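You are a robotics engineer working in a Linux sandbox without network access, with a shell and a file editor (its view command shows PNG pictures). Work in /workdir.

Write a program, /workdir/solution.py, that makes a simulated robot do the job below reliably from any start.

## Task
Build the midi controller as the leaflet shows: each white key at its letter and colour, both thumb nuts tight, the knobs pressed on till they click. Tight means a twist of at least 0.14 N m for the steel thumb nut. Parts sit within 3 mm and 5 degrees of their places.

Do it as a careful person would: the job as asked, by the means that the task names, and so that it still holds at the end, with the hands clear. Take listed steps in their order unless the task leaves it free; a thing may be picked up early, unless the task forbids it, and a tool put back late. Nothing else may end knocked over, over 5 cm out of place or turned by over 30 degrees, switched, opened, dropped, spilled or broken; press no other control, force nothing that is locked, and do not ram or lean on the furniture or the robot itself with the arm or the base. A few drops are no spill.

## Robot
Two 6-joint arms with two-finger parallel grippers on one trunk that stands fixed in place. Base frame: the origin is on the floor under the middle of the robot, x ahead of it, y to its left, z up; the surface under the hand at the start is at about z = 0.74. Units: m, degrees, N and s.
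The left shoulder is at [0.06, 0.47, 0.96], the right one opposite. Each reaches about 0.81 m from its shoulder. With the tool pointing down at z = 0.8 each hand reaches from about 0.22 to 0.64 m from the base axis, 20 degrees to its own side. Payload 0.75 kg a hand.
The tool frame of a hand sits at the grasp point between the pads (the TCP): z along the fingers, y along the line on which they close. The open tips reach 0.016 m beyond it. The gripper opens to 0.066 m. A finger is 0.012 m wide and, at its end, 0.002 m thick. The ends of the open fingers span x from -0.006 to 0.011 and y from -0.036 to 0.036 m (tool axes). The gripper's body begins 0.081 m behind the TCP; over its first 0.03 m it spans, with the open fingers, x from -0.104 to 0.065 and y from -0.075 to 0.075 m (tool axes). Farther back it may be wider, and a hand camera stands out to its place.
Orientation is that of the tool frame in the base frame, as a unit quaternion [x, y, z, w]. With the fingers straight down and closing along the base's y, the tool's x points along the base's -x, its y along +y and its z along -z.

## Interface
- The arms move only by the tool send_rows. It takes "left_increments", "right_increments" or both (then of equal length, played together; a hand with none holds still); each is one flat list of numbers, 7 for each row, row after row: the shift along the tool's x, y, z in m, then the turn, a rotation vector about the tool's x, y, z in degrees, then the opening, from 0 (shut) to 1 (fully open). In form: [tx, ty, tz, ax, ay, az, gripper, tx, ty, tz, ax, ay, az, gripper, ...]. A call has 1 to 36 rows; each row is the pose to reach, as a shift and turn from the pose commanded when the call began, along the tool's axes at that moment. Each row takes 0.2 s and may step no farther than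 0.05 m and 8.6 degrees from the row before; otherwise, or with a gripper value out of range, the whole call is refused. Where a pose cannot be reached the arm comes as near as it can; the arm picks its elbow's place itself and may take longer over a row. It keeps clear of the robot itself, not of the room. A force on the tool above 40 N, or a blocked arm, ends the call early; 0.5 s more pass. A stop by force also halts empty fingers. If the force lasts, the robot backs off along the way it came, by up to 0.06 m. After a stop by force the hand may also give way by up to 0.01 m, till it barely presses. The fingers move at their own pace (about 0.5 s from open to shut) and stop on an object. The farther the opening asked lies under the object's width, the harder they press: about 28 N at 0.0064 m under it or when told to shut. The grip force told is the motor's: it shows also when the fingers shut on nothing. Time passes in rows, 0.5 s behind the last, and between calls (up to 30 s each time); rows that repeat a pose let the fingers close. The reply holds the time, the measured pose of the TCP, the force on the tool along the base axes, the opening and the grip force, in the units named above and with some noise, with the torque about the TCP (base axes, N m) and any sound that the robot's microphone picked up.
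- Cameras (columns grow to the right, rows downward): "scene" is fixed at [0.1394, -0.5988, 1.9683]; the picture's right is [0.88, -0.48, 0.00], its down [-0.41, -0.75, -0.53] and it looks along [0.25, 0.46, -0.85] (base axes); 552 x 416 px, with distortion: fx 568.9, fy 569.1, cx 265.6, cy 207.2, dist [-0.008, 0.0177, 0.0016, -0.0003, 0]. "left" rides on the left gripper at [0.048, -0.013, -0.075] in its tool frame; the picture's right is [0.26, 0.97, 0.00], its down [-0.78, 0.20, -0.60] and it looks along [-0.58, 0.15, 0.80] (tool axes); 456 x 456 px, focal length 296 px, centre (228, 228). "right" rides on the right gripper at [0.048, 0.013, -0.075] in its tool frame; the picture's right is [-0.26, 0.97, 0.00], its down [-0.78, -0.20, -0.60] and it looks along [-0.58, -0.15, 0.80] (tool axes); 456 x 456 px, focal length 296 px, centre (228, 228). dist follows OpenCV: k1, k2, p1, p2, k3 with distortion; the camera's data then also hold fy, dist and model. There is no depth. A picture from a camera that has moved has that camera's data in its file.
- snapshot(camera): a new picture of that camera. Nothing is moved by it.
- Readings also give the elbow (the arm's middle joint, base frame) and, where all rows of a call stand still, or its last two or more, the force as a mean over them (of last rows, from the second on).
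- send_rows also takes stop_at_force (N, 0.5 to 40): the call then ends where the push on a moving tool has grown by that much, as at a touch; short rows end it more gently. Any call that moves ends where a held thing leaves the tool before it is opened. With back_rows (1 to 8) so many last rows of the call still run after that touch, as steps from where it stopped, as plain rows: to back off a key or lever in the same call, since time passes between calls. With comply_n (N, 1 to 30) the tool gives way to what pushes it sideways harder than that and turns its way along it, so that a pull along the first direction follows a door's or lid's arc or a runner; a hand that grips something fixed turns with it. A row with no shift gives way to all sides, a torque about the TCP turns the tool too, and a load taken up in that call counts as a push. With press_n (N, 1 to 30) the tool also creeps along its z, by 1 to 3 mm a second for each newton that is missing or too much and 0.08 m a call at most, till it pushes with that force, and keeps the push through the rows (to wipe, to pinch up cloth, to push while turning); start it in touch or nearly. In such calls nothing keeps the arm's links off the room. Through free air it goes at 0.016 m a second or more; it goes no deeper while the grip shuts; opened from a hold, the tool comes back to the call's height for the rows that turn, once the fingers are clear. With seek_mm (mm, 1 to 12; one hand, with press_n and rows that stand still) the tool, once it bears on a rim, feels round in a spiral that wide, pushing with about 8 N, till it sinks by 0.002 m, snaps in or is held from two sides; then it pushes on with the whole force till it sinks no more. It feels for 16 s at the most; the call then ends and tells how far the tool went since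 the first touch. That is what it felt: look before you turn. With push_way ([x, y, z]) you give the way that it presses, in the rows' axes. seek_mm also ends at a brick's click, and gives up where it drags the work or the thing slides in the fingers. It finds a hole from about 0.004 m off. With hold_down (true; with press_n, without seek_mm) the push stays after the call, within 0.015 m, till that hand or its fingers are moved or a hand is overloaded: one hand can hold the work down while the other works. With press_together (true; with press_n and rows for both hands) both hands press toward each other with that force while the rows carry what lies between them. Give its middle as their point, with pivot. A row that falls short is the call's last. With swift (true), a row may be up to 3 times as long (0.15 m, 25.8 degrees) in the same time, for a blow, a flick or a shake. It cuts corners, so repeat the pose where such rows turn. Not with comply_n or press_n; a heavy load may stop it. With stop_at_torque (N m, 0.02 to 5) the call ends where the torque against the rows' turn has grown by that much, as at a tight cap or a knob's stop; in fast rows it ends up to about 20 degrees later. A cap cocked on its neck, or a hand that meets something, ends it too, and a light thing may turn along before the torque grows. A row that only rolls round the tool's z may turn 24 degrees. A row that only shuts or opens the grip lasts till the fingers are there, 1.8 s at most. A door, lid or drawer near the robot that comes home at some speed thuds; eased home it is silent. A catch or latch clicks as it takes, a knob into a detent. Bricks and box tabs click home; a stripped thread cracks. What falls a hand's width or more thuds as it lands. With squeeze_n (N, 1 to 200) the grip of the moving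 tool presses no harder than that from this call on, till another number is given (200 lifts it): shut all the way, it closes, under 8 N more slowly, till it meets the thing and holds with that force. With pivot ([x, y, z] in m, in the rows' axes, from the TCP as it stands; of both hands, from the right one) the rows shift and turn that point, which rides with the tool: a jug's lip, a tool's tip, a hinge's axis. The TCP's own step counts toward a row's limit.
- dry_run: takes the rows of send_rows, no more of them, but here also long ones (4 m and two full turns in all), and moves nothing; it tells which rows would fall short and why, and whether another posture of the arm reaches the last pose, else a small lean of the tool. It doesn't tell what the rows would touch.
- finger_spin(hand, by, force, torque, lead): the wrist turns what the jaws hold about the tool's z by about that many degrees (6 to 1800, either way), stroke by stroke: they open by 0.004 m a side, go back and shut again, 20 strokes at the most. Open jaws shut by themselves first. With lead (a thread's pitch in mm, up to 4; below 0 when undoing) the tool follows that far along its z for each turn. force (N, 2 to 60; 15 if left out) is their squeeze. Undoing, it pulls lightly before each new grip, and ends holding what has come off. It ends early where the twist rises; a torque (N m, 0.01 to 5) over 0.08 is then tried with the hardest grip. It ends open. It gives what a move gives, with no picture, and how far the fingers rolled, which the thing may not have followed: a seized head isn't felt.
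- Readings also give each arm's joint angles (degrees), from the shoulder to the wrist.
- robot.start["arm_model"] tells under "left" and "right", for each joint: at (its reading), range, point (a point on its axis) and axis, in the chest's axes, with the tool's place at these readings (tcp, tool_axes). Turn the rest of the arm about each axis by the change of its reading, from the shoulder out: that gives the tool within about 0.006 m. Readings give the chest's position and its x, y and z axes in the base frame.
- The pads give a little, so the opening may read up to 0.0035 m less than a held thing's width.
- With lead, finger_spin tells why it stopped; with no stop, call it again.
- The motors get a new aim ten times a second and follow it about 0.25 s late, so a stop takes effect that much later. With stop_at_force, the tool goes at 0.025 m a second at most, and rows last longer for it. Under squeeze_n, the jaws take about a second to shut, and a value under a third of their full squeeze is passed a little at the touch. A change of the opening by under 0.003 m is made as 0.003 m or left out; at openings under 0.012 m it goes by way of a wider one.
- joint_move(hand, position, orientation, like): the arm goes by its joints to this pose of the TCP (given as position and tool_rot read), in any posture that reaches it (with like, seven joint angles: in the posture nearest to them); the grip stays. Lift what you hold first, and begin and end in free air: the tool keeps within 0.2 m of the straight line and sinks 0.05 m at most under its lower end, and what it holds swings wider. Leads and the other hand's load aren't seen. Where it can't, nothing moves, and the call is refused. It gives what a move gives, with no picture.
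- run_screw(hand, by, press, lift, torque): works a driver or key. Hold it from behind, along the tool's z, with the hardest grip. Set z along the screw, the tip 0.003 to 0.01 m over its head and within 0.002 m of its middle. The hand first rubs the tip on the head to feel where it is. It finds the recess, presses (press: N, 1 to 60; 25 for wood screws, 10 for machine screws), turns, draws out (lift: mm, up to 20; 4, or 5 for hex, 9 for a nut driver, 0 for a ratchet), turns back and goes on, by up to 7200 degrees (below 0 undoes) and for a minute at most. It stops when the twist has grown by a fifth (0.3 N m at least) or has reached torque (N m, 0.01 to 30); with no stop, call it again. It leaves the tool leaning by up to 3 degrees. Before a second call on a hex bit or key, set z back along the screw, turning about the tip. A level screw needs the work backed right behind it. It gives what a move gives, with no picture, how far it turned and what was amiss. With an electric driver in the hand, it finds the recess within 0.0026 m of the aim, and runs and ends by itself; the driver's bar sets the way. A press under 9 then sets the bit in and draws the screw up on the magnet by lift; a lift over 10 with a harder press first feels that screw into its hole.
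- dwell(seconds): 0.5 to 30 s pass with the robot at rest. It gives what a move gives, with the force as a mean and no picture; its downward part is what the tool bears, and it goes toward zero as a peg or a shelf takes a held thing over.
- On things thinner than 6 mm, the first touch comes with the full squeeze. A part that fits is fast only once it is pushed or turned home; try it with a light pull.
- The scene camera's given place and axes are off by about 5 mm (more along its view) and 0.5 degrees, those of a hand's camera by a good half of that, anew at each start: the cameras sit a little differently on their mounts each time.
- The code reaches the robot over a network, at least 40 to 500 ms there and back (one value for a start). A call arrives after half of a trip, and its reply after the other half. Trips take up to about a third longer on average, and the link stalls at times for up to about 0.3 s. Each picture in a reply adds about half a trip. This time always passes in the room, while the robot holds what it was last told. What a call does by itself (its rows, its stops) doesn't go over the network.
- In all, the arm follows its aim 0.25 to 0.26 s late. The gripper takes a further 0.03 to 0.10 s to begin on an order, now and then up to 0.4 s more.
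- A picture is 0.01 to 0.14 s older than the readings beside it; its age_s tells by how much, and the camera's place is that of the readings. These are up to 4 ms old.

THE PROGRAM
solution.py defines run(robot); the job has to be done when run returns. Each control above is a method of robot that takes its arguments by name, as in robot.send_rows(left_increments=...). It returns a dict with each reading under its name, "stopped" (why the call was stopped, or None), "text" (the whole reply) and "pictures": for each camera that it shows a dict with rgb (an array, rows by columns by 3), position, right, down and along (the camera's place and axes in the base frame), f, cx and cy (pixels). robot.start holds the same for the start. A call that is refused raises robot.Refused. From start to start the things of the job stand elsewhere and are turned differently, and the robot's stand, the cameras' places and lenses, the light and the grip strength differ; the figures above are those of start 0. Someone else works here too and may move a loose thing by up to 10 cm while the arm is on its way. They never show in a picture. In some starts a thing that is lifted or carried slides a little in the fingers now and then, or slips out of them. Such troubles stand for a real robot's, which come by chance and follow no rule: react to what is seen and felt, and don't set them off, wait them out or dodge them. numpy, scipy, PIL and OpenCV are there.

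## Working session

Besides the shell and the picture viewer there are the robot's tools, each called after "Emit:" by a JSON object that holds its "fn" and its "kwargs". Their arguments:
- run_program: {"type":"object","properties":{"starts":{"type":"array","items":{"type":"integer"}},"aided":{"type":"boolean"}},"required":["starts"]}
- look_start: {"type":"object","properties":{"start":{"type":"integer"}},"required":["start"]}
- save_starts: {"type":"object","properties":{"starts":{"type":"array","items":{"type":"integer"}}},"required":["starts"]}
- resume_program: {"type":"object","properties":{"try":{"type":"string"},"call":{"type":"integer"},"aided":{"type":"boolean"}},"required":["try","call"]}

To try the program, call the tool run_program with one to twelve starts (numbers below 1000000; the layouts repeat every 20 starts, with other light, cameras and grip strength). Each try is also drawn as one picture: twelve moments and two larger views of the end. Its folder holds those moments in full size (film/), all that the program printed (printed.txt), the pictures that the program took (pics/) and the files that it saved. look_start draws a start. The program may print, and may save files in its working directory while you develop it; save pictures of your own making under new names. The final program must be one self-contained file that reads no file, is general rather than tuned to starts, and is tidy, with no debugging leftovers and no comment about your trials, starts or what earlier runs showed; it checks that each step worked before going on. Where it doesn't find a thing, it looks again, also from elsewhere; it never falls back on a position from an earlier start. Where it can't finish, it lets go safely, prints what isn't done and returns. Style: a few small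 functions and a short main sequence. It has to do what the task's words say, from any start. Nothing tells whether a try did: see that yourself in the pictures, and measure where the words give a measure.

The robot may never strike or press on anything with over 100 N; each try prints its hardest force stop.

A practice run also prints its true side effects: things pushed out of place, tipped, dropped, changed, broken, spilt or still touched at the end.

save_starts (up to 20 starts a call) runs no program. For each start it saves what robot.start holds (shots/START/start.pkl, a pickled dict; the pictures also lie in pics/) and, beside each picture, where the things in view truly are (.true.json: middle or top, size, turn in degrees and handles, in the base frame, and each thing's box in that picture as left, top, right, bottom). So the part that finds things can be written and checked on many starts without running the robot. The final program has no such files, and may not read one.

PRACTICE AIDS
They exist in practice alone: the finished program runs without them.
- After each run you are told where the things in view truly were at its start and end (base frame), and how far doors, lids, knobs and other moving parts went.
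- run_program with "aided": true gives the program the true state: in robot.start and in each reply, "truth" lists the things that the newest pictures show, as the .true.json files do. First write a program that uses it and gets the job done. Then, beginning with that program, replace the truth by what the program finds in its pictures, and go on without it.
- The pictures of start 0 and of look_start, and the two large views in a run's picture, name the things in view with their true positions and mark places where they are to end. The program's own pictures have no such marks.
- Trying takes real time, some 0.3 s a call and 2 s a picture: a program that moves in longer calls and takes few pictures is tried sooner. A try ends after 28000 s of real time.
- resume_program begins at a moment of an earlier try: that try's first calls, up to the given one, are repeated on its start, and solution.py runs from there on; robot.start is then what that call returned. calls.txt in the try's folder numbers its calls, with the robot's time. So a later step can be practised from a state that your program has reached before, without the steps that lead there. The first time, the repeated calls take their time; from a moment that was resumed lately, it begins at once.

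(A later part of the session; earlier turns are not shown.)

```bash
cd /workdir; wc -l src/*.py dev/*.py dev/*.sh; cat src/a_geometry.py src/b_vision.py
```

```text
    82 src/a_geometry.py
   242 src/b_vision.py
    39 src/c_kinematics.py
   187 src/d_kit.py
   221 src/e_arm.py
   265 src/f_find.py
   186 src/g_bench.py
   256 src/h_hands.py
    97 src/j_fasten.py
   129 src/k_job.py
    13 dev/a1.py
    15 dev/a2.py
     5 dev/a3.py
    44 dev/a4.py
    48 dev/a5.py
    16 dev/a6.py
    24 dev/b1.py
     6 dev/b2.py
    36 dev/b3.py
    15 dev/b4.py
    17 dev/b5.py
    57 dev/b6.py
    21 dev/b7.py
    26 dev/b8.py
    29 dev/b9.py
    39 dev/base.py
     8 dev/c1.py
     9 dev/c2.py
    33 dev/c3.py
    32 dev/c4.py
    21 dev/c5.py
    12 dev/c6.py
    13 dev/c7.py
    11 dev/c8.py
    30 dev/casem.py
     6 dev/d1.py
    15 dev/d2.py
    15 dev/d3.py
     6 dev/d4.py
    13 dev/d5.py
     6 dev/d6.py
    47 dev/devtools.py
    14 dev/ds.py
    28 dev/e1.py
    32 dev/e2.py
    28 dev/e3.py
    37 dev/e4.py
    42 dev/e5.py
    28 dev/e6.py
     6 dev/ed.py
    23 dev/exp.py
    13 dev/fake.py
    54 dev/jm.py
    17 dev/kin.py
    93 dev/lib.py
    14 dev/m1.py
     9 dev/m2.py
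    20 dev/m3.py
    17 dev/m4.py
    14 dev/mont.py
    57 dev/p1.py
    18 dev/plot.py
    12 dev/q1.py
    10 dev/q2.py
    14 dev/res.py
     8 dev/sh.py
     9 dev/state.py
     1 dev/state1.py
     1 dev/state2.py
     6 dev/t1.py
    11 dev/t10.py
    14 dev/t2.py
    12 dev/t3.py
    12 dev/t4.py
    19 dev/t5.py
    11 dev/t6.py
    16 dev/t7.py
     6 dev/t8.py
    18 dev/t9.py
    16 dev/x1.py
    21 dev/x2.py
    15 dev/x3.py
    22 dev/x4.py
    16 dev/x5.py
    16 dev/x6.py
    23 dev/x7.py
    20 dev/x8.py
    16 dev/x9.py
     3 dev/lg.sh
     3 dev/mk.sh
    10 dev/mkr.sh
  3317 total
"""Builds the MIDI controller from its kit. Lengths are in mm, angles in degrees, poses are 4x4 matrices."""
import functools
import itertools

import cv2
import numpy as np
from scipy.optimize import least_squares
from scipy.spatial import ConvexHull
from scipy.spatial.transform import Rotation

# ---------------------------------------------------------------- geometry


def pose(rot=None, at=(0, 0, 0)):
    T = np.eye(4)
    T[:3, 3] = at
    if rot is not None:
        T[:3, :3] = rot
    return T


def shift(x=0, y=0, z=0):
    return pose(at=(x, y, z))


def turn(axis, angle):
    i, j = {'x': (1, 2), 'y': (2, 0), 'z': (0, 1)}[axis]
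    T = np.eye(4)
    T[i, i] = T[j, j] = np.cos(np.radians(angle))
    T[j, i] = np.sin(np.radians(angle))
    T[i, j] = -T[j, i]
    return T


def inv(T):
    return pose(T[:3, :3].T, -T[:3, :3].T @ T[:3, 3])


def apply(T, points):
    return np.asarray(points, float) @ T[:3, :3].T + T[:3, 3]


def step(x):
    """The pose for a shift and a rotation vector."""
    return pose(Rotation.from_rotvec(x[3:], degrees=True).as_matrix(), x[:3])


def gap(A, B):
    """Shift and rotation vector that lead from A to B, in A's axes."""
    D = inv(A) @ B
    return np.r_[D[:3, 3], Rotation.from_matrix(D[:3, :3]).as_rotvec(degrees=True)]


def norm(v):
    return np.linalg.norm(v, axis=-1)


def unit(v):
    return np.asarray(v, float) / np.maximum(norm(v), 1e-9)[..., None]


def heading(T):
    return np.degrees(np.arctan2(T[1, 0], T[0, 0]))


def wrap(angle):
    return (angle + 180) % 360 - 180


def rect(x0, x1, y0, y1):
    return [(x0, y0), (x1, y0), (x1, y1), (x0, y1)]


def circle(x, y, radius, n=16):
    a = np.arange(n) * 2 * np.pi / n
    return np.c_[x + radius * np.cos(a), y + radius * np.sin(a)]


def lifted(outline, z):
    return np.c_[outline, np.full(len(outline), z)]


# ---------------------------------------------------------------- fitting models to pictures

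FOCAL, CENTRE, SIZE = 295.9, 228.0, 456
FINGER = [[(7.3, 0, 16.5), (-2.8, 0, 16.5), (7.3, 1.5, 16.5), (20.6, 28.5, -45), (-24, 2, -45), (-24, 28, -45), (12, 5, -45)],
          [(27, 6, -45), (27.5, 24, -44.5), (32, 6, -53), (32, 24, -53), (-30, 2, -75), (-30, 60, -75), (20, 42, -45),
           (22, 6, -68), (22, 50, -68)]]


class Shape:
    """A rigid thing: convex blocks that hide what is behind them, and the edges that a camera sees of it."""

    def __init__(self):
        self.blocks, self.corners, self.rods = [], [], []
        self.edges, self.skin = np.zeros((0, 12)), np.zeros((0, 3))

    def hull(self, corners):
        hull = ConvexHull(corners)
        self.corners.append(hull.points)
        self.blocks.append(np.unique(hull.equations.round(6), axis=0))
        pairs = {tuple(sorted(pair)) for face in hull.simplices for pair in itertools.combinations(face, 2)}
        lines = [np.linspace(a, b, 2 + int(norm(b - a) / 8)) for a, b in hull.points[np.array(list(pairs))]]
        self.skin = np.unique(np.vstack([self.skin, *lines]), axis=0)

    def block(self, outline, z0, z1):
        self.hull(np.r_[lifted(outline, z0), lifted(outline, z1)])

    def edge(self, a, b, contrast=(0, 0, 0), spacing=2.5, facing=(0, 0, 0)):
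        """contrast: the colour on the left of a -> b less the one on its right; zero takes any edge.
        With facing, the edge counts only when it is seen from that side."""
        a, b = np.array(a, float), np.array(b, float)
        n = max(1, int(norm(b - a) / spacing))
        along = (np.arange(n)[:, None] + 1) / (n + 1)
        self.edges = np.r_[self.edges, np.c_[a + along * (b - a), np.tile(np.r_[unit(b - a), unit(contrast), facing], (n, 1))]]

    def loop(self, outline, z, contrast=(0, 0, 0), spacing=2.5):
        corners = lifted(outline, z)
        for a, b in zip(corners, np.roll(corners, -1, 0)):
            self.edge(a, b, contrast, spacing)

    def walls(self, outline, z0, z1, spacing=4):
        """The foot and the upright edges of a prism."""
        corners = lifted(outline, z0)
        for a, b in zip(corners, np.roll(corners, -1, 0)):
            self.edge(a, b, spacing=spacing, facing=np.cross(unit(b - a), (0, 0, 1)) - (0, 0, 0.25))
            if len(corners) < 10:
                self.edge(a, a + (0, 0, z1 - z0))

    def drum(self, radius, z0, z1, x=0, y=0):
        self.block(circle(x, y, radius), z0, z1)
        self.loop(circle(x, y, radius + 0.1, 24), z1)
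        self.walls(circle(x, y, radius + 0.1, 24), z0, z1)
        self.rods.append((x, y, radius, z0, z1))

    def join(self, other, T):
        for corners in other.corners:
            self.hull(apply(T, corners))
        place, direction, contrast, facing = np.hsplit(other.edges, 4)
        self.edges = np.r_[self.edges, np.c_[apply(T, place), direction @ T[:3, :3].T, contrast, facing @ T[:3, :3].T]]

    def outline(self, eye):
        """Edge samples (place, direction, contrast) as they are seen from eye, with the flanks of round rods."""
        rows = [self.edges[((eye - self.edges[:, :3]) * self.edges[:, 9:]).sum(1) >= 0, :9]]
        for x, y, radius, z0, z1 in self.rods:
            to = eye[:2] - (x, y)
            if norm(to) > 2 * radius:
                z = np.arange(z0 + 1, z1 - 0.5, 1.5)
                for s in (-1, 1):
                    a = np.arctan2(to[1], to[0]) + s * np.arccos(radius / norm(to))
                    row = np.tile(np.r_[x + radius * np.cos(a), y + radius * np.sin(a), 0, 0, 0, s, 0, 0, 0], (len(z), 1))
                    row[:, 2] = z
                    rows.append(row)
        rows = np.vstack(rows)
        ray = unit(eye - rows[:, :3])
        rows[abs(ray[:, 2]) < 0.2, 6:] = 0
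        return rows[abs((ray * rows[:, 3:6]).sum(1)) < 0.93]

    def contains(self, points, swell=0):
        return np.any([(points @ planes[:, :3].T + planes[:, 3]).max(1) < swell for planes in self.blocks], axis=0)

    def touches(self, other, T, margin):
        """Whether the other shape, standing at T in this one's frame, comes within margin."""
        for a, points in ((self, apply(T, other.skin)), (other, apply(inv(T), self.skin))):
            points = points[((points > a.skin.min(0) - margin) & (points < a.skin.max(0) + margin)).all(1)]
            if len(points) and a.contains(points, margin).any():
                return True
        return False

    def hides(self, eye, points, swell=-0.15):
        hidden = np.zeros(len(points), bool)
        for planes in self.blocks:
            near = planes[:, :3] @ eye + planes[:, 3] - swell
            far = points @ planes[:, :3].T + planes[:, 3] - swell
            cut = near / np.where(abs(near - far) < 1e-9, 1e-9, near - far)
            enter = np.where(near > 0, np.where(far < 0, cut, 2), 0).max(1)
            leave = np.where((near <= 0) & (far > 0), cut, 1).min(1)
            hidden |= enter < leave
        return hidden


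def pixel(points):
    return CENTRE + FOCAL * points[..., :2] / np.maximum(points[..., 2:], 1)


def finger_mask(mount, opening, margin):
    mask = np.zeros((SIZE, SIZE), np.uint8)
    for piece, s in itertools.product(FINGER, (-1, 1)):
        corners = (np.array(piece) + (0, opening / 2, 0)) * (1, s, 1)
        cv2.fillConvexPoly(mask, cv2.convexHull(pixel(apply(inv(mount), corners)).round().astype(np.int32)), 1)
    return cv2.dilate(mask, cv2.getStructuringElement(cv2.MORPH_ELLIPSE, (2 * margin + 1,) * 2)) > 0


class View:
    """A picture with the camera's pose and the pixels that the fingers cover."""

    def __init__(self, rgb, camera, covered):
        self.rgb, self.camera, self.covered = rgb.astype(np.float32), camera, covered
        self.smooth, self.tints = cv2.GaussianBlur(self.rgb, (0, 0), 0.7), None

    def colours(self, uv, image=None):
        flat = np.ascontiguousarray(uv.reshape(len(uv), -1, 2), np.float32)
        found = cv2.remap(self.smooth if image is None else image, flat, None, cv2.INTER_LINEAR, borderMode=cv2.BORDER_REPLICATE)
        return found.reshape(uv.shape[:-1] + (-1,))

    def shows(self, points, others=()):
        """Which of these points (base frame) are in the picture, clear of the fingers and of other things."""
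        local = apply(inv(self.camera), points)
        uv = pixel(local)
        ok = (local[:, 2] > 20) & (abs(uv - CENTRE).max(1) < CENTRE - 4)
        ok[ok] = ~self.covered[tuple(uv[ok].round().astype(int).T[::-1])]
        for shape, T in others:
            ok[ok] = ~shape.hides(apply(inv(T), self.camera[:3, 3]), apply(inv(T), points[ok]), 1.0)
        return ok

    def edges(self, shape, T, others=()):
        """The shape's edge samples that should be visible when it stands at T."""
        eye = apply(inv(T), self.camera[:3, 3])
        rows = shape.outline(eye)
        rows = rows[self.shows(apply(T, rows[:, :3]), others)]
        return rows[~shape.hides(eye, rows[:, :3])]

    def project(self, rows, T):
        """Pixels of edge samples, their normals toward the edge's left, and how the pixels move with a step of T."""
        M = inv(self.camera) @ T
        local = apply(M, rows[:, :3])
        uv = pixel(local)
        slope = np.concatenate([np.broadcast_to(np.eye(2), (len(rows), 2, 2)), -(local[:, :2] / local[:, 2:])[..., None]], 2)
        slope = slope @ M[:3, :3] * (FOCAL / local[:, 2, None, None])
        tangent = unit(np.einsum('nij,nj->ni', slope, rows[:, 3:6]))
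        motion = np.concatenate([slope, np.cross(rows[:, None, :3], slope) * np.pi / 180], 2)
        return uv, tangent[:, ::-1] * (1, -1), motion


def strength(change, level, contrast):
    """How well a change of colour across an edge matches the expected contrast, from 0 to 1."""
    size = np.where(contrast.any(-1), (change * contrast).sum(-1), norm(change))
    return np.maximum(size, 0) / (level + 30)


def edge_candidates(view, uv, normal, contrast, reach):
    """Offsets and weights of the colour steps within reach pixels to both sides of each edge sample."""
    s = np.arange(-reach - 2, reach + 3.0)
    line = uv[:, None] + s[:, None] * normal[:, None]
    profile = sum(view.colours(line + k * normal[:, None, ::-1] * (1, -1)) for k in (-1.5, 0, 1.5)) / 3
    change = (profile[:, 2:] - profile[:, :-2]) / 2
    size = strength(change, 0, contrast[:, None])
    a, b, c = size[:, :-2], size[:, 1:-1], size[:, 2:]
    offset = s[2:-2] + np.clip((c - a) / (2 * np.maximum(2 * b - a - c, 1e-6)), -0.5, 0.5)
    b = b * 30 / (profile[:, 2:-2].mean(2) + 30)
    return offset, ((size[:, 1:-1] >= a) & (size[:, 1:-1] > c)) * b ** 2 / (b ** 2 + 0.05 ** 2)


def balance(rows):
    """Weights for edge samples under which a long thing's few cross edges count as much as its sides."""
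    across = abs(rows[:, 4]) > 0.75
    weight = 1 / np.maximum(np.where(across, across.sum(), (~across).sum()), 6)
    return weight / weight.sum()


def slide(view, shape, T, span, swing, others=()):
    """Coarse search: the shift within span and the turn within swing, both level, at which most edges match."""
    rows = view.edges(shape, T, others)
    if len(rows) < 10:
        return T
    across = abs(rows[:, 4]) > 0.75
    rows = np.vstack([some[::1 + len(some) // 90] for some in (rows[across], rows[~across])])
    uv, normal, motion = view.project(rows, T)
    level = T[:3, :3].T
    scale = [norm(motion[:, :, :3] @ level[:, 0]).mean(), norm(motion[:, :, 3:] @ level[:, 2]).max()]
    pitch = max(2.0, span * scale[0] / 10)
    blurred = cv2.GaussianBlur(view.rgb, (0, 0), 0.6 * pitch)
    table = np.dstack([np.gradient(blurred, axis=1) * pitch, np.gradient(blurred, axis=0) * pitch, blurred.mean(2)])
    table[view.covered, :6] = 0
    grid = [np.linspace(-r, r, 2 * int(np.ceil(r * k / pitch)) + 1) for r, k in ((span, scale[0]), (swing, scale[1] / 1.5))]
    best = (-1, None)
    for angle in grid[1]:
        moves = np.array([np.r_[level @ (x, y, 0), level[:, 2] * angle] for x in grid[0] for y in grid[0]])
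        at = np.clip(uv + np.einsum('nij,kj->kni', motion, moves), 0, SIZE - 1).round().astype(int)
        found = table[at[..., 1], at[..., 0]]
        size = strength(found[..., :3] * normal[:, :1] + found[..., 3:6] * normal[:, 1:], found[..., 6], rows[:, 6:])
        score = size / (size + 0.15) @ balance(rows)
        if score.max() > best[0]:
            best = (score.max(), moves[score.argmax()])
    return T @ step(best[1])


class Fit:
    """A fitted pose, the share and number of edge samples that agree with it, and its information matrix."""

    def __init__(self, T, share=0.0, count=0, info=np.zeros((6, 6))):
        self.T, self.share, self.count, self.info, self.score = T, share, count, info, 0.0


def edge_terms(view, shape, T, others, reach):
    rows = view.edges(shape, T, others)
    if not len(rows):
        return rows, np.zeros((0, 6)), *np.zeros((2, 0, 2 * reach + 3))
    uv, normal, motion = view.project(rows, T)
    return rows, np.einsum('ni,nij->nj', normal, motion), *edge_candidates(view, uv, normal, rows[:, 6:], reach + 1)


def fit(views, shape, T, prior, spread, others=(), reaches=(8, 4, 2), pivot=np.eye(4)):
    """Moves T till the shape's edges lie on those of the pictures; spread tells how far it may stray from prior,
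    along and about the axes of pivot, a pose in the shape's frame."""
    loose = np.array([gap(pivot, step(0.01 * x) @ pivot) * 100 for x in np.eye(6)]) / spread
    hold = loose @ loose.T
    for reach in reaches:
        rows, J, offset, weight = map(np.vstack, zip(*[edge_terms(view, shape, T, others, reach) for view in views]))
        if len(J) < 8:
            return Fit(T)
        x, start, each = np.zeros(6), gap(prior, T), np.arange(len(J))
        for width in reach * np.array([0.8, 0.6, 0.45, 0.35]):
            miss = offset - (J @ x)[:, None]
            match = weight / (1 + (miss / width) ** 2) ** 2
            pick = match.argmax(1)
            w = match[each, pick] * 0.25
            info = J.T @ (J * w[:, None])
            x = np.linalg.solve(info + hold, J.T @ (w * offset[each, pick]) - hold @ start)
        T = T @ step(x)
    agree = (weight * (abs(offset - (J @ x)[:, None]) < 1.2)).max(1)
    return Fit(T, agree @ balance(rows), agree.sum(), info)
```

```bash
cd /workdir; cat src/c_kinematics.py src/d_kit.py
```

```text
# ---------------------------------------------------------------- arm kinematics

SIGN = {'left': -1, 'right': 1}
UPPER, FORE, HAND, CRANK = 305.86, 300.0, 199.64, 11.227
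DOWN = turn('y', 180)


def shoulder(side):
    return np.array([60.0, -470.0 * SIGN[side], 960.0])


def joint_frames(side, q):
    """The frames behind each of the six joints; the last one is the tool's."""
    s = SIGN[side]
    links = (pose(at=shoulder(side)) @ turn('z', s * q[0]), turn('y', q[1] + CRANK), shift(z=UPPER) @ turn('y', q[2] - CRANK),
             shift(z=FORE) @ turn('z', s * q[3]), turn('y', q[4]), turn('z', s * q[5]) @ shift(z=HAND))
    return list(itertools.accumulate(links, np.matmul))


def forward(side, q):
    return joint_frames(side, q)[-1]


def stretch(side, T):
    return norm(T[:3, 3] - HAND * T[:3, 2] - shoulder(side))


def inverse(side, T):
    wrist = T[:3, 3] - HAND * T[:3, 2] - shoulder(side)
    d = np.clip(norm(wrist), 50, UPPER + FORE - 0.5)
    bend = np.degrees(np.arccos((d * d - UPPER ** 2 - FORE ** 2) / (2 * UPPER * FORE)))
    up = np.degrees(np.arctan2(norm(wrist[:2]), wrist[2]) - np.arccos((d * d + UPPER ** 2 - FORE ** 2) / (2 * UPPER * d)))
    azimuth = np.degrees(np.arctan2(wrist[1], wrist[0]))
    R = inv(turn('z', azimuth) @ turn('y', up + bend)) @ T
    a, b, c = np.degrees([np.arctan2(R[1, 2], R[0, 2]), np.arccos(np.clip(R[2, 2], -1, 1)), np.arctan2(R[2, 1], -R[2, 0])])
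    s = SIGN[side]
    return np.array([s * azimuth, up - CRANK, bend + CRANK, s * a, b, s * c])


# ---------------------------------------------------------------- the kit
# A part's origin is the middle of its underside, x runs along it. The case's x runs from its letters to its hinge pins.

MAT_Z, TABLE_Z = 749.0, 740.0
BRIGHT, DARK, RED = (1, 1, 1), (-1, -1, -1), (1, -0.5, -0.5)
PITCH, HINGE_X, HOLE_X, KEY_BED, HINGE_TIP = 23.5, 59.55, 61.95, 19.5, 39.0
STUD_X, STUD_Y, STUD_TIP, CHEEK_TOP = 55.55, 106.5, 60.5, 39.5
# letter: label colour, the label's hue against the mat, and the two sides of the key's shank
WHITE_KEYS = {'C': ((200, 50, 50), (1.10, 0.02), -1.65, 11.05), 'D': ((235, 130, 45), (0.62, -0.52), -6.33, 6.33),
              'E': ((235, 200, 55), (0.27, -0.80), -11.05, 1.65), 'F': ((80, 170, 70), (-0.40, -0.42), -0.95, 11.05),
              'G': ((50, 165, 165), (-0.52, 0.12), -4.34, 7.67), 'A': ((60, 100, 190), (-0.20, 0.56), -7.67, 4.34),
              'B': ((150, 70, 185), (0.52, 0.70), -11.05, 0.95), 'high C': ((230, 100, 150), (0.64, 0.28), -11.05, 11.05)}
BLACK_KEYS = {'C#': 72.83, 'D#': 44.65, 'F#': 3.36, 'G#': -23.5, 'A#': -50.36}
SHAFTS, SHAFT_Y, RAIL_TOP, SHAFT_TIP = {'orange': -66.3, 'green': -26.3}, 2.2, 9.5, 23.0


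def label_y(letter):
    return (3.5 - list(WHITE_KEYS).index(letter)) * PITCH


def case_shape():
    s = Shape()
    for side in (-1, 1):
        s.block(rect(-87.1, 78.05, 95.2 * side, 117.8 * side), 0, 38.9)
        s.block(circle(STUD_X, STUD_Y * side, 2.5, 6), 38, STUD_TIP)
        top = lifted([(-87.1, 95.4 * side), (-87.1, 117.65 * side), (78.05, 117.65 * side), (78.05, 95.4 * side)][::-side], 38.9)
        for i in range(4):
            s.edge(top[i], top[(i + 1) % 4], (1, -0.8, -0.2) if i < 3 else (1, 0, -0.5), 4)
    for x0, x1, z, contrast in ((-60.35, -48.5, 19.55, RED), (2.55, 12.45, 19.55, RED), (51.6, 67.2, 19.4, BRIGHT)):
        s.block(rect(x0, x1, -94.45, 94.45), 0, z)
        s.loop(rect(x0, x1, -94.45, 94.45), z, contrast)
    for x0, x1, z in ((69.3, 78.5, 38.7), (-87.4, -74.9, 19.0), (-87, 78, 9.0), (-36, -34.1, 12.8), (-10.9, -9, 12.8)):
        s.block(rect(x0, x1, -94.45, 94.45), 0, z)
    for letter, (colour, _, _, _) in WHITE_KEYS.items():
        s.loop(rect(-85.65, -75.65, label_y(letter) - 6, label_y(letter) + 6), 19.0, np.array(colour) - 0.7 * np.mean(colour))
    return s


def white_key_shape(letter):
    colour, _, y0, y1 = WHITE_KEYS[letter]
    s = Shape()
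    s.block(rect(-69.9, -25.1, -11.05, 11.05), 0, 15)
    s.block(rect(-30, 69.9, y0, y1), 0, 15)
    outline = list(dict.fromkeys([(-69.9, -11.05), (-25.1, -11.05), (-25.1, y0), (69.9, y0), (69.9, y1), (-25.1, y1), (-25.1, 11.05), (-69.9, 11.05)]))
    top = lifted(outline, 15)
    for a, b in zip(top, np.roll(top, -1, 0)):
        s.edge(a, b, BRIGHT, 2.5 if a[1] == b[1] else 1.5)
    s.walls(outline, 0, 15, 6)
    s.loop(rect(-63, -53, -6, 6), 15, np.array(colour) - 230, 2)
    s.loop(circle(HOLE_X, (y0 + y1) / 2, 2.58, 12), 15, DARK)
    return s


def black_key_shape():
    s = Shape()
    s.block(rect(-46.8, 46.8, -5.8, 5.8), 0, 14.8)
    s.block(rect(-45.3, 8.8, -4.9, 4.9), 10, 24.8)
    s.loop(rect(-46.8, 46.8, -5.8, 5.8), 14.8)
    s.loop(rect(-45.3, 8.8, -4.9, 4.9), 24.8)
    s.walls(rect(-46.8, 46.8, -5.8, 5.8), 0, 14.8, 2.5)
    for x, y in rect(-45.3, 8.8, -4.9, 4.9):
        s.edge((x, y, 14.8), (x, y, 24.8))
    s.loop(circle(38.9, 0, 2.58, 12), 14.8, DARK)
    return s


def strip_shape():
    s = Shape()
    s.block(rect(-94, 94, -10, 10), 0, 2.6)
    s.block(rect(-92, 92, -7, 7), 1, 5.5)
    s.loop(rect(-94, 94, -10, 10), 2.6, (-1, 0.6, -0.4), 3)
    s.loop(rect(-92, 92, -7, 7), 5.5, (1, -0.3, 0.7), 3)
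    for x in np.arange(-6, 7) * 14.1:
        s.hull(np.r_[lifted(circle(x, 0, 5.2, 6), 5.4), lifted(circle(x, 0, 3.7, 6), 8.7)])
        s.loop(circle(x, 0, 3.85, 10), 8.75, BRIGHT)
    return s


def rail_shape():
    s = Shape()
    s.block(rect(-118, 118, -23, 23), 0, RAIL_TOP)
    s.loop(rect(-118, 118, -23, 23), RAIL_TOP, (-1, 0, 1))
    s.walls(rect(-118, 118, -23, 23), 0, RAIL_TOP, 8)
    s.loop(rect(12.25, 78.35, -4.2, 15.85), RAIL_TOP, spacing=1.5)
    for x in (-STUD_Y, STUD_Y):
        s.loop(circle(x, 0, 3.28, 14), RAIL_TOP, DARK)
    for x in SHAFTS.values():
        s.block(circle(x, SHAFT_Y, 2.76, 8), RAIL_TOP - 1, SHAFT_TIP)
        s.loop(circle(x, SHAFT_Y, 2.76, 8), SHAFT_TIP - 0.3)
    return s


def round_shape(drums, holes):
    s = Shape()
    for radius, z0, z1 in drums:
        s.drum(radius, z0, z1)
    for z in holes:
        s.loop(circle(0, 0, 3.1, 16)[::1 if z else -1], z, DARK)
    return s


@functools.cache
def assembly(parts):
    """The case with these parts in their seats."""
    s = case_shape()
    for part in parts:
        s.join(part.shape, part.seat)
    return s


CASE, BAR = case_shape(), turn('z', 90) @ shift(0, 81.15, 12)
# The ways that a long (False) or a round (True) part can lie, each with its odds.
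RESTS = {False: [([np.eye(4)], 1), ([turn('x', 22), turn('x', -22)], 0.95), ([turn('x', a) for a in (90, -90, 180)], 0.75)],
         True: [([np.eye(4)], 1.2), ([turn('x', 180)] + [turn('z', a) @ turn('y', 90) for a in range(0, 180, 30)], 1.1)]}


class Grip:
    """The tool in the frame of a part that lies turned by rest: closing along y on width, pitched toward +x,
    the fingers' lowest corners at the height of tips."""

    def __init__(self, tips, width, pitch, flip, cost=0.0, rest=np.eye(4)):
        lean = shift(z=5 * abs(np.sin(np.radians(pitch)))) @ turn('y', -pitch)
        self.T = inv(rest) @ shift(*tips) @ lean @ turn('z', 180 * flip) @ DOWN @ shift(-2.4, 0, -16.5)
        self.width, self.cost, self.upright = width, cost + (pitch / 35) ** 2, rest[2, 2] > 0.9
        self.pitch, self.flip, self.tips = pitch, flip, tips  # DEV


def odd_grips(shape, rests, places):
    """Grips for a thing that has toppled over, at these shares of its length."""
    grips = []
    for rest, place in itertools.product(rests, places):
        skin = apply(rest, shape.skin)
        x = skin[:, 0].min() + place * np.ptp(skin[:, 0])
        near = skin[abs(skin[:, 0] - x) < 7]
        low, high = near.min(0), near.max(0)
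        tips = (x, (low[1] + high[1]) / 2, max(low[2] + 3, high[2] - 14))
        grips += [Grip(tips, high[1] - low[1], pitch, flip, 2, rest) for pitch in range(-40, 41, 20) for flip in (0, 1)]
    return grips


class Part:
    """seat is the part's place in the case and T where it is now, if that is known. holes go over pins that begin entry above the
    seat, and it may be let go up to drop above it. Each of sites is a place to grip: the fingertips, the width and a cost."""

    def __init__(self, name, kind, shape, colour, seat, holes, entry, drop, sites):
        self.name, self.kind, self.shape, self.colour, self.seat = name, kind, shape, colour, seat
        self.holes, self.entry, self.drop = lifted(holes, 0), entry, drop
        self.round, self.proud = kind in ('nut', 'knob'), {'nut': 3.8, 'knob': 4.0}.get(kind, 0)
        self.turns = [turn('z', angle) for angle in range(0, 360, 15 if self.round else 360)]
        self.grips = [Grip(np.add(tips, (self.round * pitch / 14, 0, 0)), width, pitch, flip, cost + 0.3 * (flip == self.round))
                      for tips, width, cost in sites for pitch in range(0 if self.round else -48, 52, 6 - self.round) for flip in (0, 1)]
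        self.grips += (odd_grips(shape, [turn('y', 90), turn('x', 180)], [0.55]) if self.round else
                       odd_grips(shape, [turn('x', angle) for angle in (90, -90, 180)], [0.2, 0.5, 0.8]))
        self.corners = np.vstack(shape.corners)
        self.middle = (self.corners.min(0) + self.corners.max(0)) / 2
        spots = np.random.default_rng(0).uniform(self.corners.min(0), self.corners.max(0), (400, 3))
        self.inside = spots[shape.contains(spots, -0.9)][:60]
        self.T, self.seated, self.fast = None, False, not self.round


def white_key(letter):
    _, _, y0, y1 = WHITE_KEYS[letter]
    sites = [((x, 0, 9.5), 22.1, cost) for x, cost in ((-60, 0.4), (-48, 0.1), (-35, 0))]
    sites += [((x, (y0 + y1) / 2, 9.5), y1 - y0, cost) for x, cost in ((-12, 0.1), (15, 0.2), (45, 0.5))]
    return Part(letter + ' key', 'white', white_key_shape(letter), 'white', shift(HINGE_X - HOLE_X, label_y(letter), KEY_BED),
                [(HOLE_X, (y0 + y1) / 2), (-20, 0)], HINGE_TIP - KEY_BED, 12, sites)


def kit():
    """The parts in the leaflet's order."""
    across = turn('z', -90)
    rail = shift(STUD_X, 0, CHEEK_TOP) @ across
    parts = [Part('contact strip', 'strip', strip_shape(), 'strip', shift(-22.5, 0, 10.7) @ across, [(-60, 0), (60, 0)], CHEEK_TOP - 10.7, 4,
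                  [((x, 0, 1.3), 20, (x / 50) ** 2) for x in range(-60, 61, 20)])]
    parts += [white_key(letter) for letter in WHITE_KEYS]
    parts += [Part(name + ' key', 'black', black_key_shape(), 'black', shift(HINGE_X - 38.9, y, KEY_BED), [(38.9, 0), (-30, 0)], HINGE_TIP - KEY_BED, 4,
                   [((x, 0, 17.5), 9.8, cost) for x, cost in ((-36, 0.3), (-20, 0.1), (-3, 0))] + [((25, 0, 5), 11.6, 0.3)])
              for name, y in BLACK_KEYS.items()]
    parts += [Part('control rail', 'rail', rail_shape(), 'blue', rail, [(-STUD_Y, 0), (STUD_Y, 0)], STUD_TIP - CHEEK_TOP, 6,
                   [((x, 0, 2), 46, (x / 45) ** 2) for x in range(-75, 76, 15)])]
    parts += [Part(side + ' thumb nut', 'nut', round_shape([(7, 0, 5), (10, 5, 16)], (0, 16)), 'steel', rail @ shift(STUD_Y * SIGN[side], 0, RAIL_TOP),
                   [(0, 0)], STUD_TIP - CHEEK_TOP - RAIL_TOP, 4, [((0, 0, 5), 20, 0)]) for side in SIGN]
    parts += [Part(colour + ' knob', 'knob', round_shape([(9, 0, 17)], (0,)), colour, rail @ shift(x, SHAFT_Y, RAIL_TOP + 3),
                   [(0, 0)], SHAFT_TIP - RAIL_TOP - 3, 4, [((0, 0, 5), 18, 0)]) for colour, x in SHAFTS.items()]
    return parts
```

```bash
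cd /workdir; cat src/e_arm.py
```

```text
# ---------------------------------------------------------------- the arms

# How far the joints' zero points, the camera's mount and the arm's base may be from their nominal values.
ERROR_SPREAD = np.array([0.01, 1, 1, 4, 2, 3, 2, 2, 5, 0.3, 0.3, 0.3, 30, 30, 2, 0.5, 0.5, 6])
JOINT_LOW, JOINT_HIGH = np.array([-120, -60, -30, -85, 8, -170]), np.array([120, 100, 150, 85, 118, 170])
FULL_OPENING, FULL_STRETCH = 66.0, 601.0
STIFFNESS = np.array([1.4, 1.4, 1.4, 2.5, 2.5, 2.5])  # N m for each degree that a joint is off its aim


class Stuck(Exception):
    """The job cannot go on."""


class Mishap(Exception):
    """A step did not go as planned."""


def vector(values):
    return [float(v) for v in np.ravel(values)]


def reading_pose(reply, side):
    return pose(Rotation.from_quat(reply[side + '_tool_rot']).as_matrix(), np.array(reply[side + '_position']) * 1000)


def camera_pose(picture):
    axes = np.array([picture['right'], picture['down'], picture['along']]).T
    return pose(Rotation.from_matrix(axes).as_matrix(), np.array(picture['position']) * 1000)


def friction(q):
    """Where the joints come to rest against their aims: a droop under gravity, give or take the friction."""
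    out = (UPPER * np.sin(np.radians(q[1] + CRANK)) + FORE * np.sin(np.radians(q[1] + q[2]))) / 580
    return np.array([0, 1.35 * out, 0.4, 0, 0, 0]), np.array([0.3, 0.3 + 0.5 * out, 0.35, 0.1, 0.1, 0.25])


class Arm:
    """One arm. Poses are true ones: the readings are corrected by what calibration has found."""

    def __init__(self, robot, side):
        self.robot, self.side = robot, side
        self.nominal_mount = shift(48.2, 12.75 * SIGN[side], -74.6) @ turn('z', 14.85 * SIGN[side] - 90) @ turn('x', 36.68) @ turn('z', 180)
        self.camera_bias = (camera_pose(robot.start['pictures'][side]) - reading_pose(robot.start, side) @ self.nominal_mount)[:3, 3]
        self.base, self.mount, self.zero = self.corrections(np.zeros(18))
        self.margin, self.mat_colour = 14, np.array([85.0, 90.0, 73.0])
        self.grip, self.parked = FULL_OPENING, False
        self.held = self.gripped = self.in_hand = self.width = None
        self.note(robot.start, lost=True)

    def corrections(self, error):
        at = pose(at=shoulder(self.side))
        return at @ step(error[12:]) @ inv(at), self.nominal_mount @ step(error[6:12]), error[:6]

    def note(self, reply, lost=False):
        self.reply, read = reply, reading_pose(reply, self.side)
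        self.q = inverse(self.side, read)
        self.opening = reply[self.side + '_gripper_width'] * 1000
        self.force = np.array(reply[self.side + '_contact_force'])
        trace(self, 'reply', self.q)  # DEV
        if lost or reply.get('stopped'):
            self.commanded, self.planned, self.synced = read, self.q, False
        if reply.get('stopped') and not lost:
            raise Mishap(reply['stopped'])

    def tool(self, q=None):
        return self.base @ forward(self.side, (self.q if q is None else q) + self.zero)

    def joints(self, T):
        return inverse(self.side, inv(self.base) @ T) - self.zero

    def reaches(self, T, spare=0):
        q, T = self.joints(T), inv(self.base) @ T
        return (stretch(self.side, T) < FULL_STRETCH - spare and (q > JOINT_LOW).all() and (q < JOINT_HIGH).all()
                and (T[0, 3] > 400 or not TRUNK.contains(apply(T, hand_shape(30).skin), 8).any()))

    def send(self, aims, **options):
        """Plays joint aims as rows."""
        for k in range(0, len(aims), 16):
            poses = [forward(self.side, q) for q in aims[k:k + 16]]
            rows = [np.r_[gap(self.commanded, T) / (1000, 1000, 1000, 1, 1, 1), self.grip / FULL_OPENING] for T in poses]
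            self.commanded = poses[-1]
            self.note(self.robot.send_rows(**{self.side + '_increments': vector(rows)}, **options))

    def aim(self, q):
        """The aim that brings the joints to q from where they were last headed, against droop and friction."""
        droop, drag = friction(q)
        moved = q - self.planned
        self.planned = q
        aim = q - droop + drag * np.sign(moved) * (abs(moved) > 0.02)
        aim[2] = max(aim[2], CRANK + 9)
        return aim

    def follow(self, path, rest=0, **options):
        """Goes through the joint positions of path, in rows short enough for the robot, and stands for rest rows."""
        aims, last = [], inverse(self.side, self.commanded)
        for q in path:
            aim = self.aim(q)
            d = gap(forward(self.side, last), forward(self.side, aim))
            n = int(max(norm(d[:3]) / 42, norm(d[3:]) / 7.8)) + 1
            aims += [last + (aim - last) * (i + 1) / n for i in range(n)]
            last = aim
        self.send(aims + [last] * rest, **options)

        self.grip = min(opening, FULL_OPENING)
        self.follow([], rest=3)

    def glide(self, T):
        """One joint move to T, which is steadier than rows and makes the commanded pose known again."""
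        self.commanded = forward(self.side, self.aim(self.joints(T)))
        self.synced = True
        self.note(self.robot.joint_move(hand=self.side, position=vector(self.commanded[:3, 3] / 1000), like=self.reply[self.side + '_joint angles'],
                                        orientation=vector(Rotation.from_matrix(self.commanded[:3, :3]).as_quat())))

    def settle(self, goal, points, tolerance):
        """Comes down on goal from a short run-up till these points of the tool are over their places. Returns the aim for that."""
        aim = goal
        for attempt in range(12):
            self.glide(self.tool(self.joints(shift(z=12) @ aim) + (0.6, 0, 0, 0, 0, 0)))
            self.glide(aim)
            miss = apply(self.tool(), points) - apply(goal, points)
            if norm(miss * (1, 1, 0.3)).max() < tolerance * (1 + attempt / 10):
                break
            aim = aim @ step(gap(self.tool(), goal) * (0.5 if attempt else 0.9))
        log('settle', attempt, miss.ravel())  # DEV
        return shift(z=-miss[:, 2].mean()) @ aim

    def line(self, goal, stride=15, start=None):
        start = self.tool(self.planned) if start is None else start
        d = gap(start, goal)
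        n = int(max(norm(d[:3]) / stride, norm(d[3:]) / 6)) + 1
        return [self.joints(start @ step(d * (i + 1) / n)) for i in range(n)]

    def raised(self, T, floor):
        """T, lifted till the hand and what it holds are above floor, and drawn in if that is out of reach."""
        points = HAND_POINTS if self.held is None else np.r_[HAND_POINTS, apply(self.in_hand, self.held.corners)]
        T = shift(z=max(0, floor - apply(T, points)[:, 2].min())) @ T
        inward = unit((shoulder(self.side) - T[:3, 3] + HAND * T[:3, 2]) * (1, 1, 0))
        return pose(at=inward * 1.1 * max(0, stretch(self.side, inv(self.base) @ T) - FULL_STRETCH)) @ T

    def travel(self, goal, floor=MAT_Z + 85):
        """Goes up, over at a height that clears the kit, and down to goal."""
        self.parked = False
        if not self.synced:
            self.follow(self.line(self.raised(self.tool(), floor), 30))
            self.glide(self.tool(self.planned))
        start, end = self.raised(self.tool(self.planned), floor), self.raised(goal, floor)
        a, b = self.joints(start), self.joints(end)
        n = int(abs((b - a) / (3.5, 4, 5, 7, 7, 7.3)).max()) + 1
        over = [self.joints(self.raised(self.tool(a + (b - a) * (i + 1) / n), floor)) for i in range(n)]
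        self.follow(self.line(start, 30) + over + self.line(goal, 25, end), rest=2)

    def rise(self, height):
        self.follow(self.line(shift(z=height) @ self.tool(), 8, self.tool()))

    def push(self, T, force):
        """Aims so far beyond T that the soft joints press straight down there with this force."""
        q = self.joints(T)
        levers = np.array([self.tool(q + dq)[2, 3] - T[2, 3] for dq in np.eye(6)]) * 0.18 / np.pi
        self.follow(np.linspace(self.planned, q - force * levers / STIFFNESS, 4)[1:], rest=2)

    def take(self, part, in_hand):
        self.held, self.width, self.gripped, self.in_hand = part, self.opening, in_hand, in_hand

    def empty(self):
        """Whether the fingers have lost what they held."""
        return abs(self.opening - self.width) > 3.6

    def park(self):
        if not self.parked:
            self.travel(shift(230, -430 * SIGN[self.side], 930) @ DOWN, MAT_Z + 120)
        self.parked = True

    def look(self):
        picture = self.robot.snapshot(camera=self.side)['pictures'][self.side]
        q = inverse(self.side, pose(at=-self.camera_bias) @ camera_pose(picture) @ inv(self.nominal_mount))
        view = View(picture['rgb'], self.tool(q) @ self.mount, finger_mask(self.mount, self.opening, self.margin))
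        view.q, view.tool, view.arm = q, self.tool(q), self
        trace(self, 'look', q)  # DEV
        return view


@functools.cache
def hand_shape(opening):
    s = Shape()
    for side in (-1, 1):
        def slab(x0, x1, thickness, z):
            return lifted(rect(x0, x1, side * opening / 2, side * (opening / 2 + thickness)), z)
        s.hull(np.r_[slab(-2.8, 7.5, 2, 16.5), slab(-24, 20.6, 28, -45)])
        s.hull(np.r_[slab(-24, 28, 28, -45), slab(-32, 32, 42, -81)])
    s.block(rect(-104, 65, -75, 75), -130, -81)
    s.block(rect(30, 68, -35, 35), -90, -73)
    return s


def trunk_shape():
    s = Shape()
    s.block(rect(0, 172, -700, 700), 700, 832)
    for side in SIGN:
        s.block(circle(*shoulder(side)[:2], 112, 8), 830, 870)
    return s


TRUNK = trunk_shape()
HAND_POINTS = np.array([(x, y, -81) for x in (-104, 65) for y in (-75, 75)] + [(x, y, 16) for x in (-3, 8) for y in (-35, 35)])


def viewpoints(arm, target, distance, floor, rolls=range(0, 360, 30)):
    """Poses that show target where the fingers leave the picture free, each with its look's slant from the vertical."""
    ray = arm.mount[:3, :3] @ unit((0, -0.3, 1))
    upright = pose(Rotation.align_vectors([(0, 0, 1)], [ray])[0].as_matrix()) @ pose(at=-arm.mount[:3, 3] - distance * ray)
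    found = []
    for slant, azimuth in [(0, 0)] + list(itertools.product((10, 20, 30, 40, 50), range(0, 360, 20))):
        lean = pose(at=target) @ turn('z', azimuth) @ turn('y', slant) @ turn('z', -azimuth)
        for roll in rolls:
            T = lean @ turn('z', roll) @ DOWN @ upright
            if apply(T, HAND_POINTS)[:, 2].min() > floor and arm.reaches(T, 11):
                found.append((slant, T))
    return found
```

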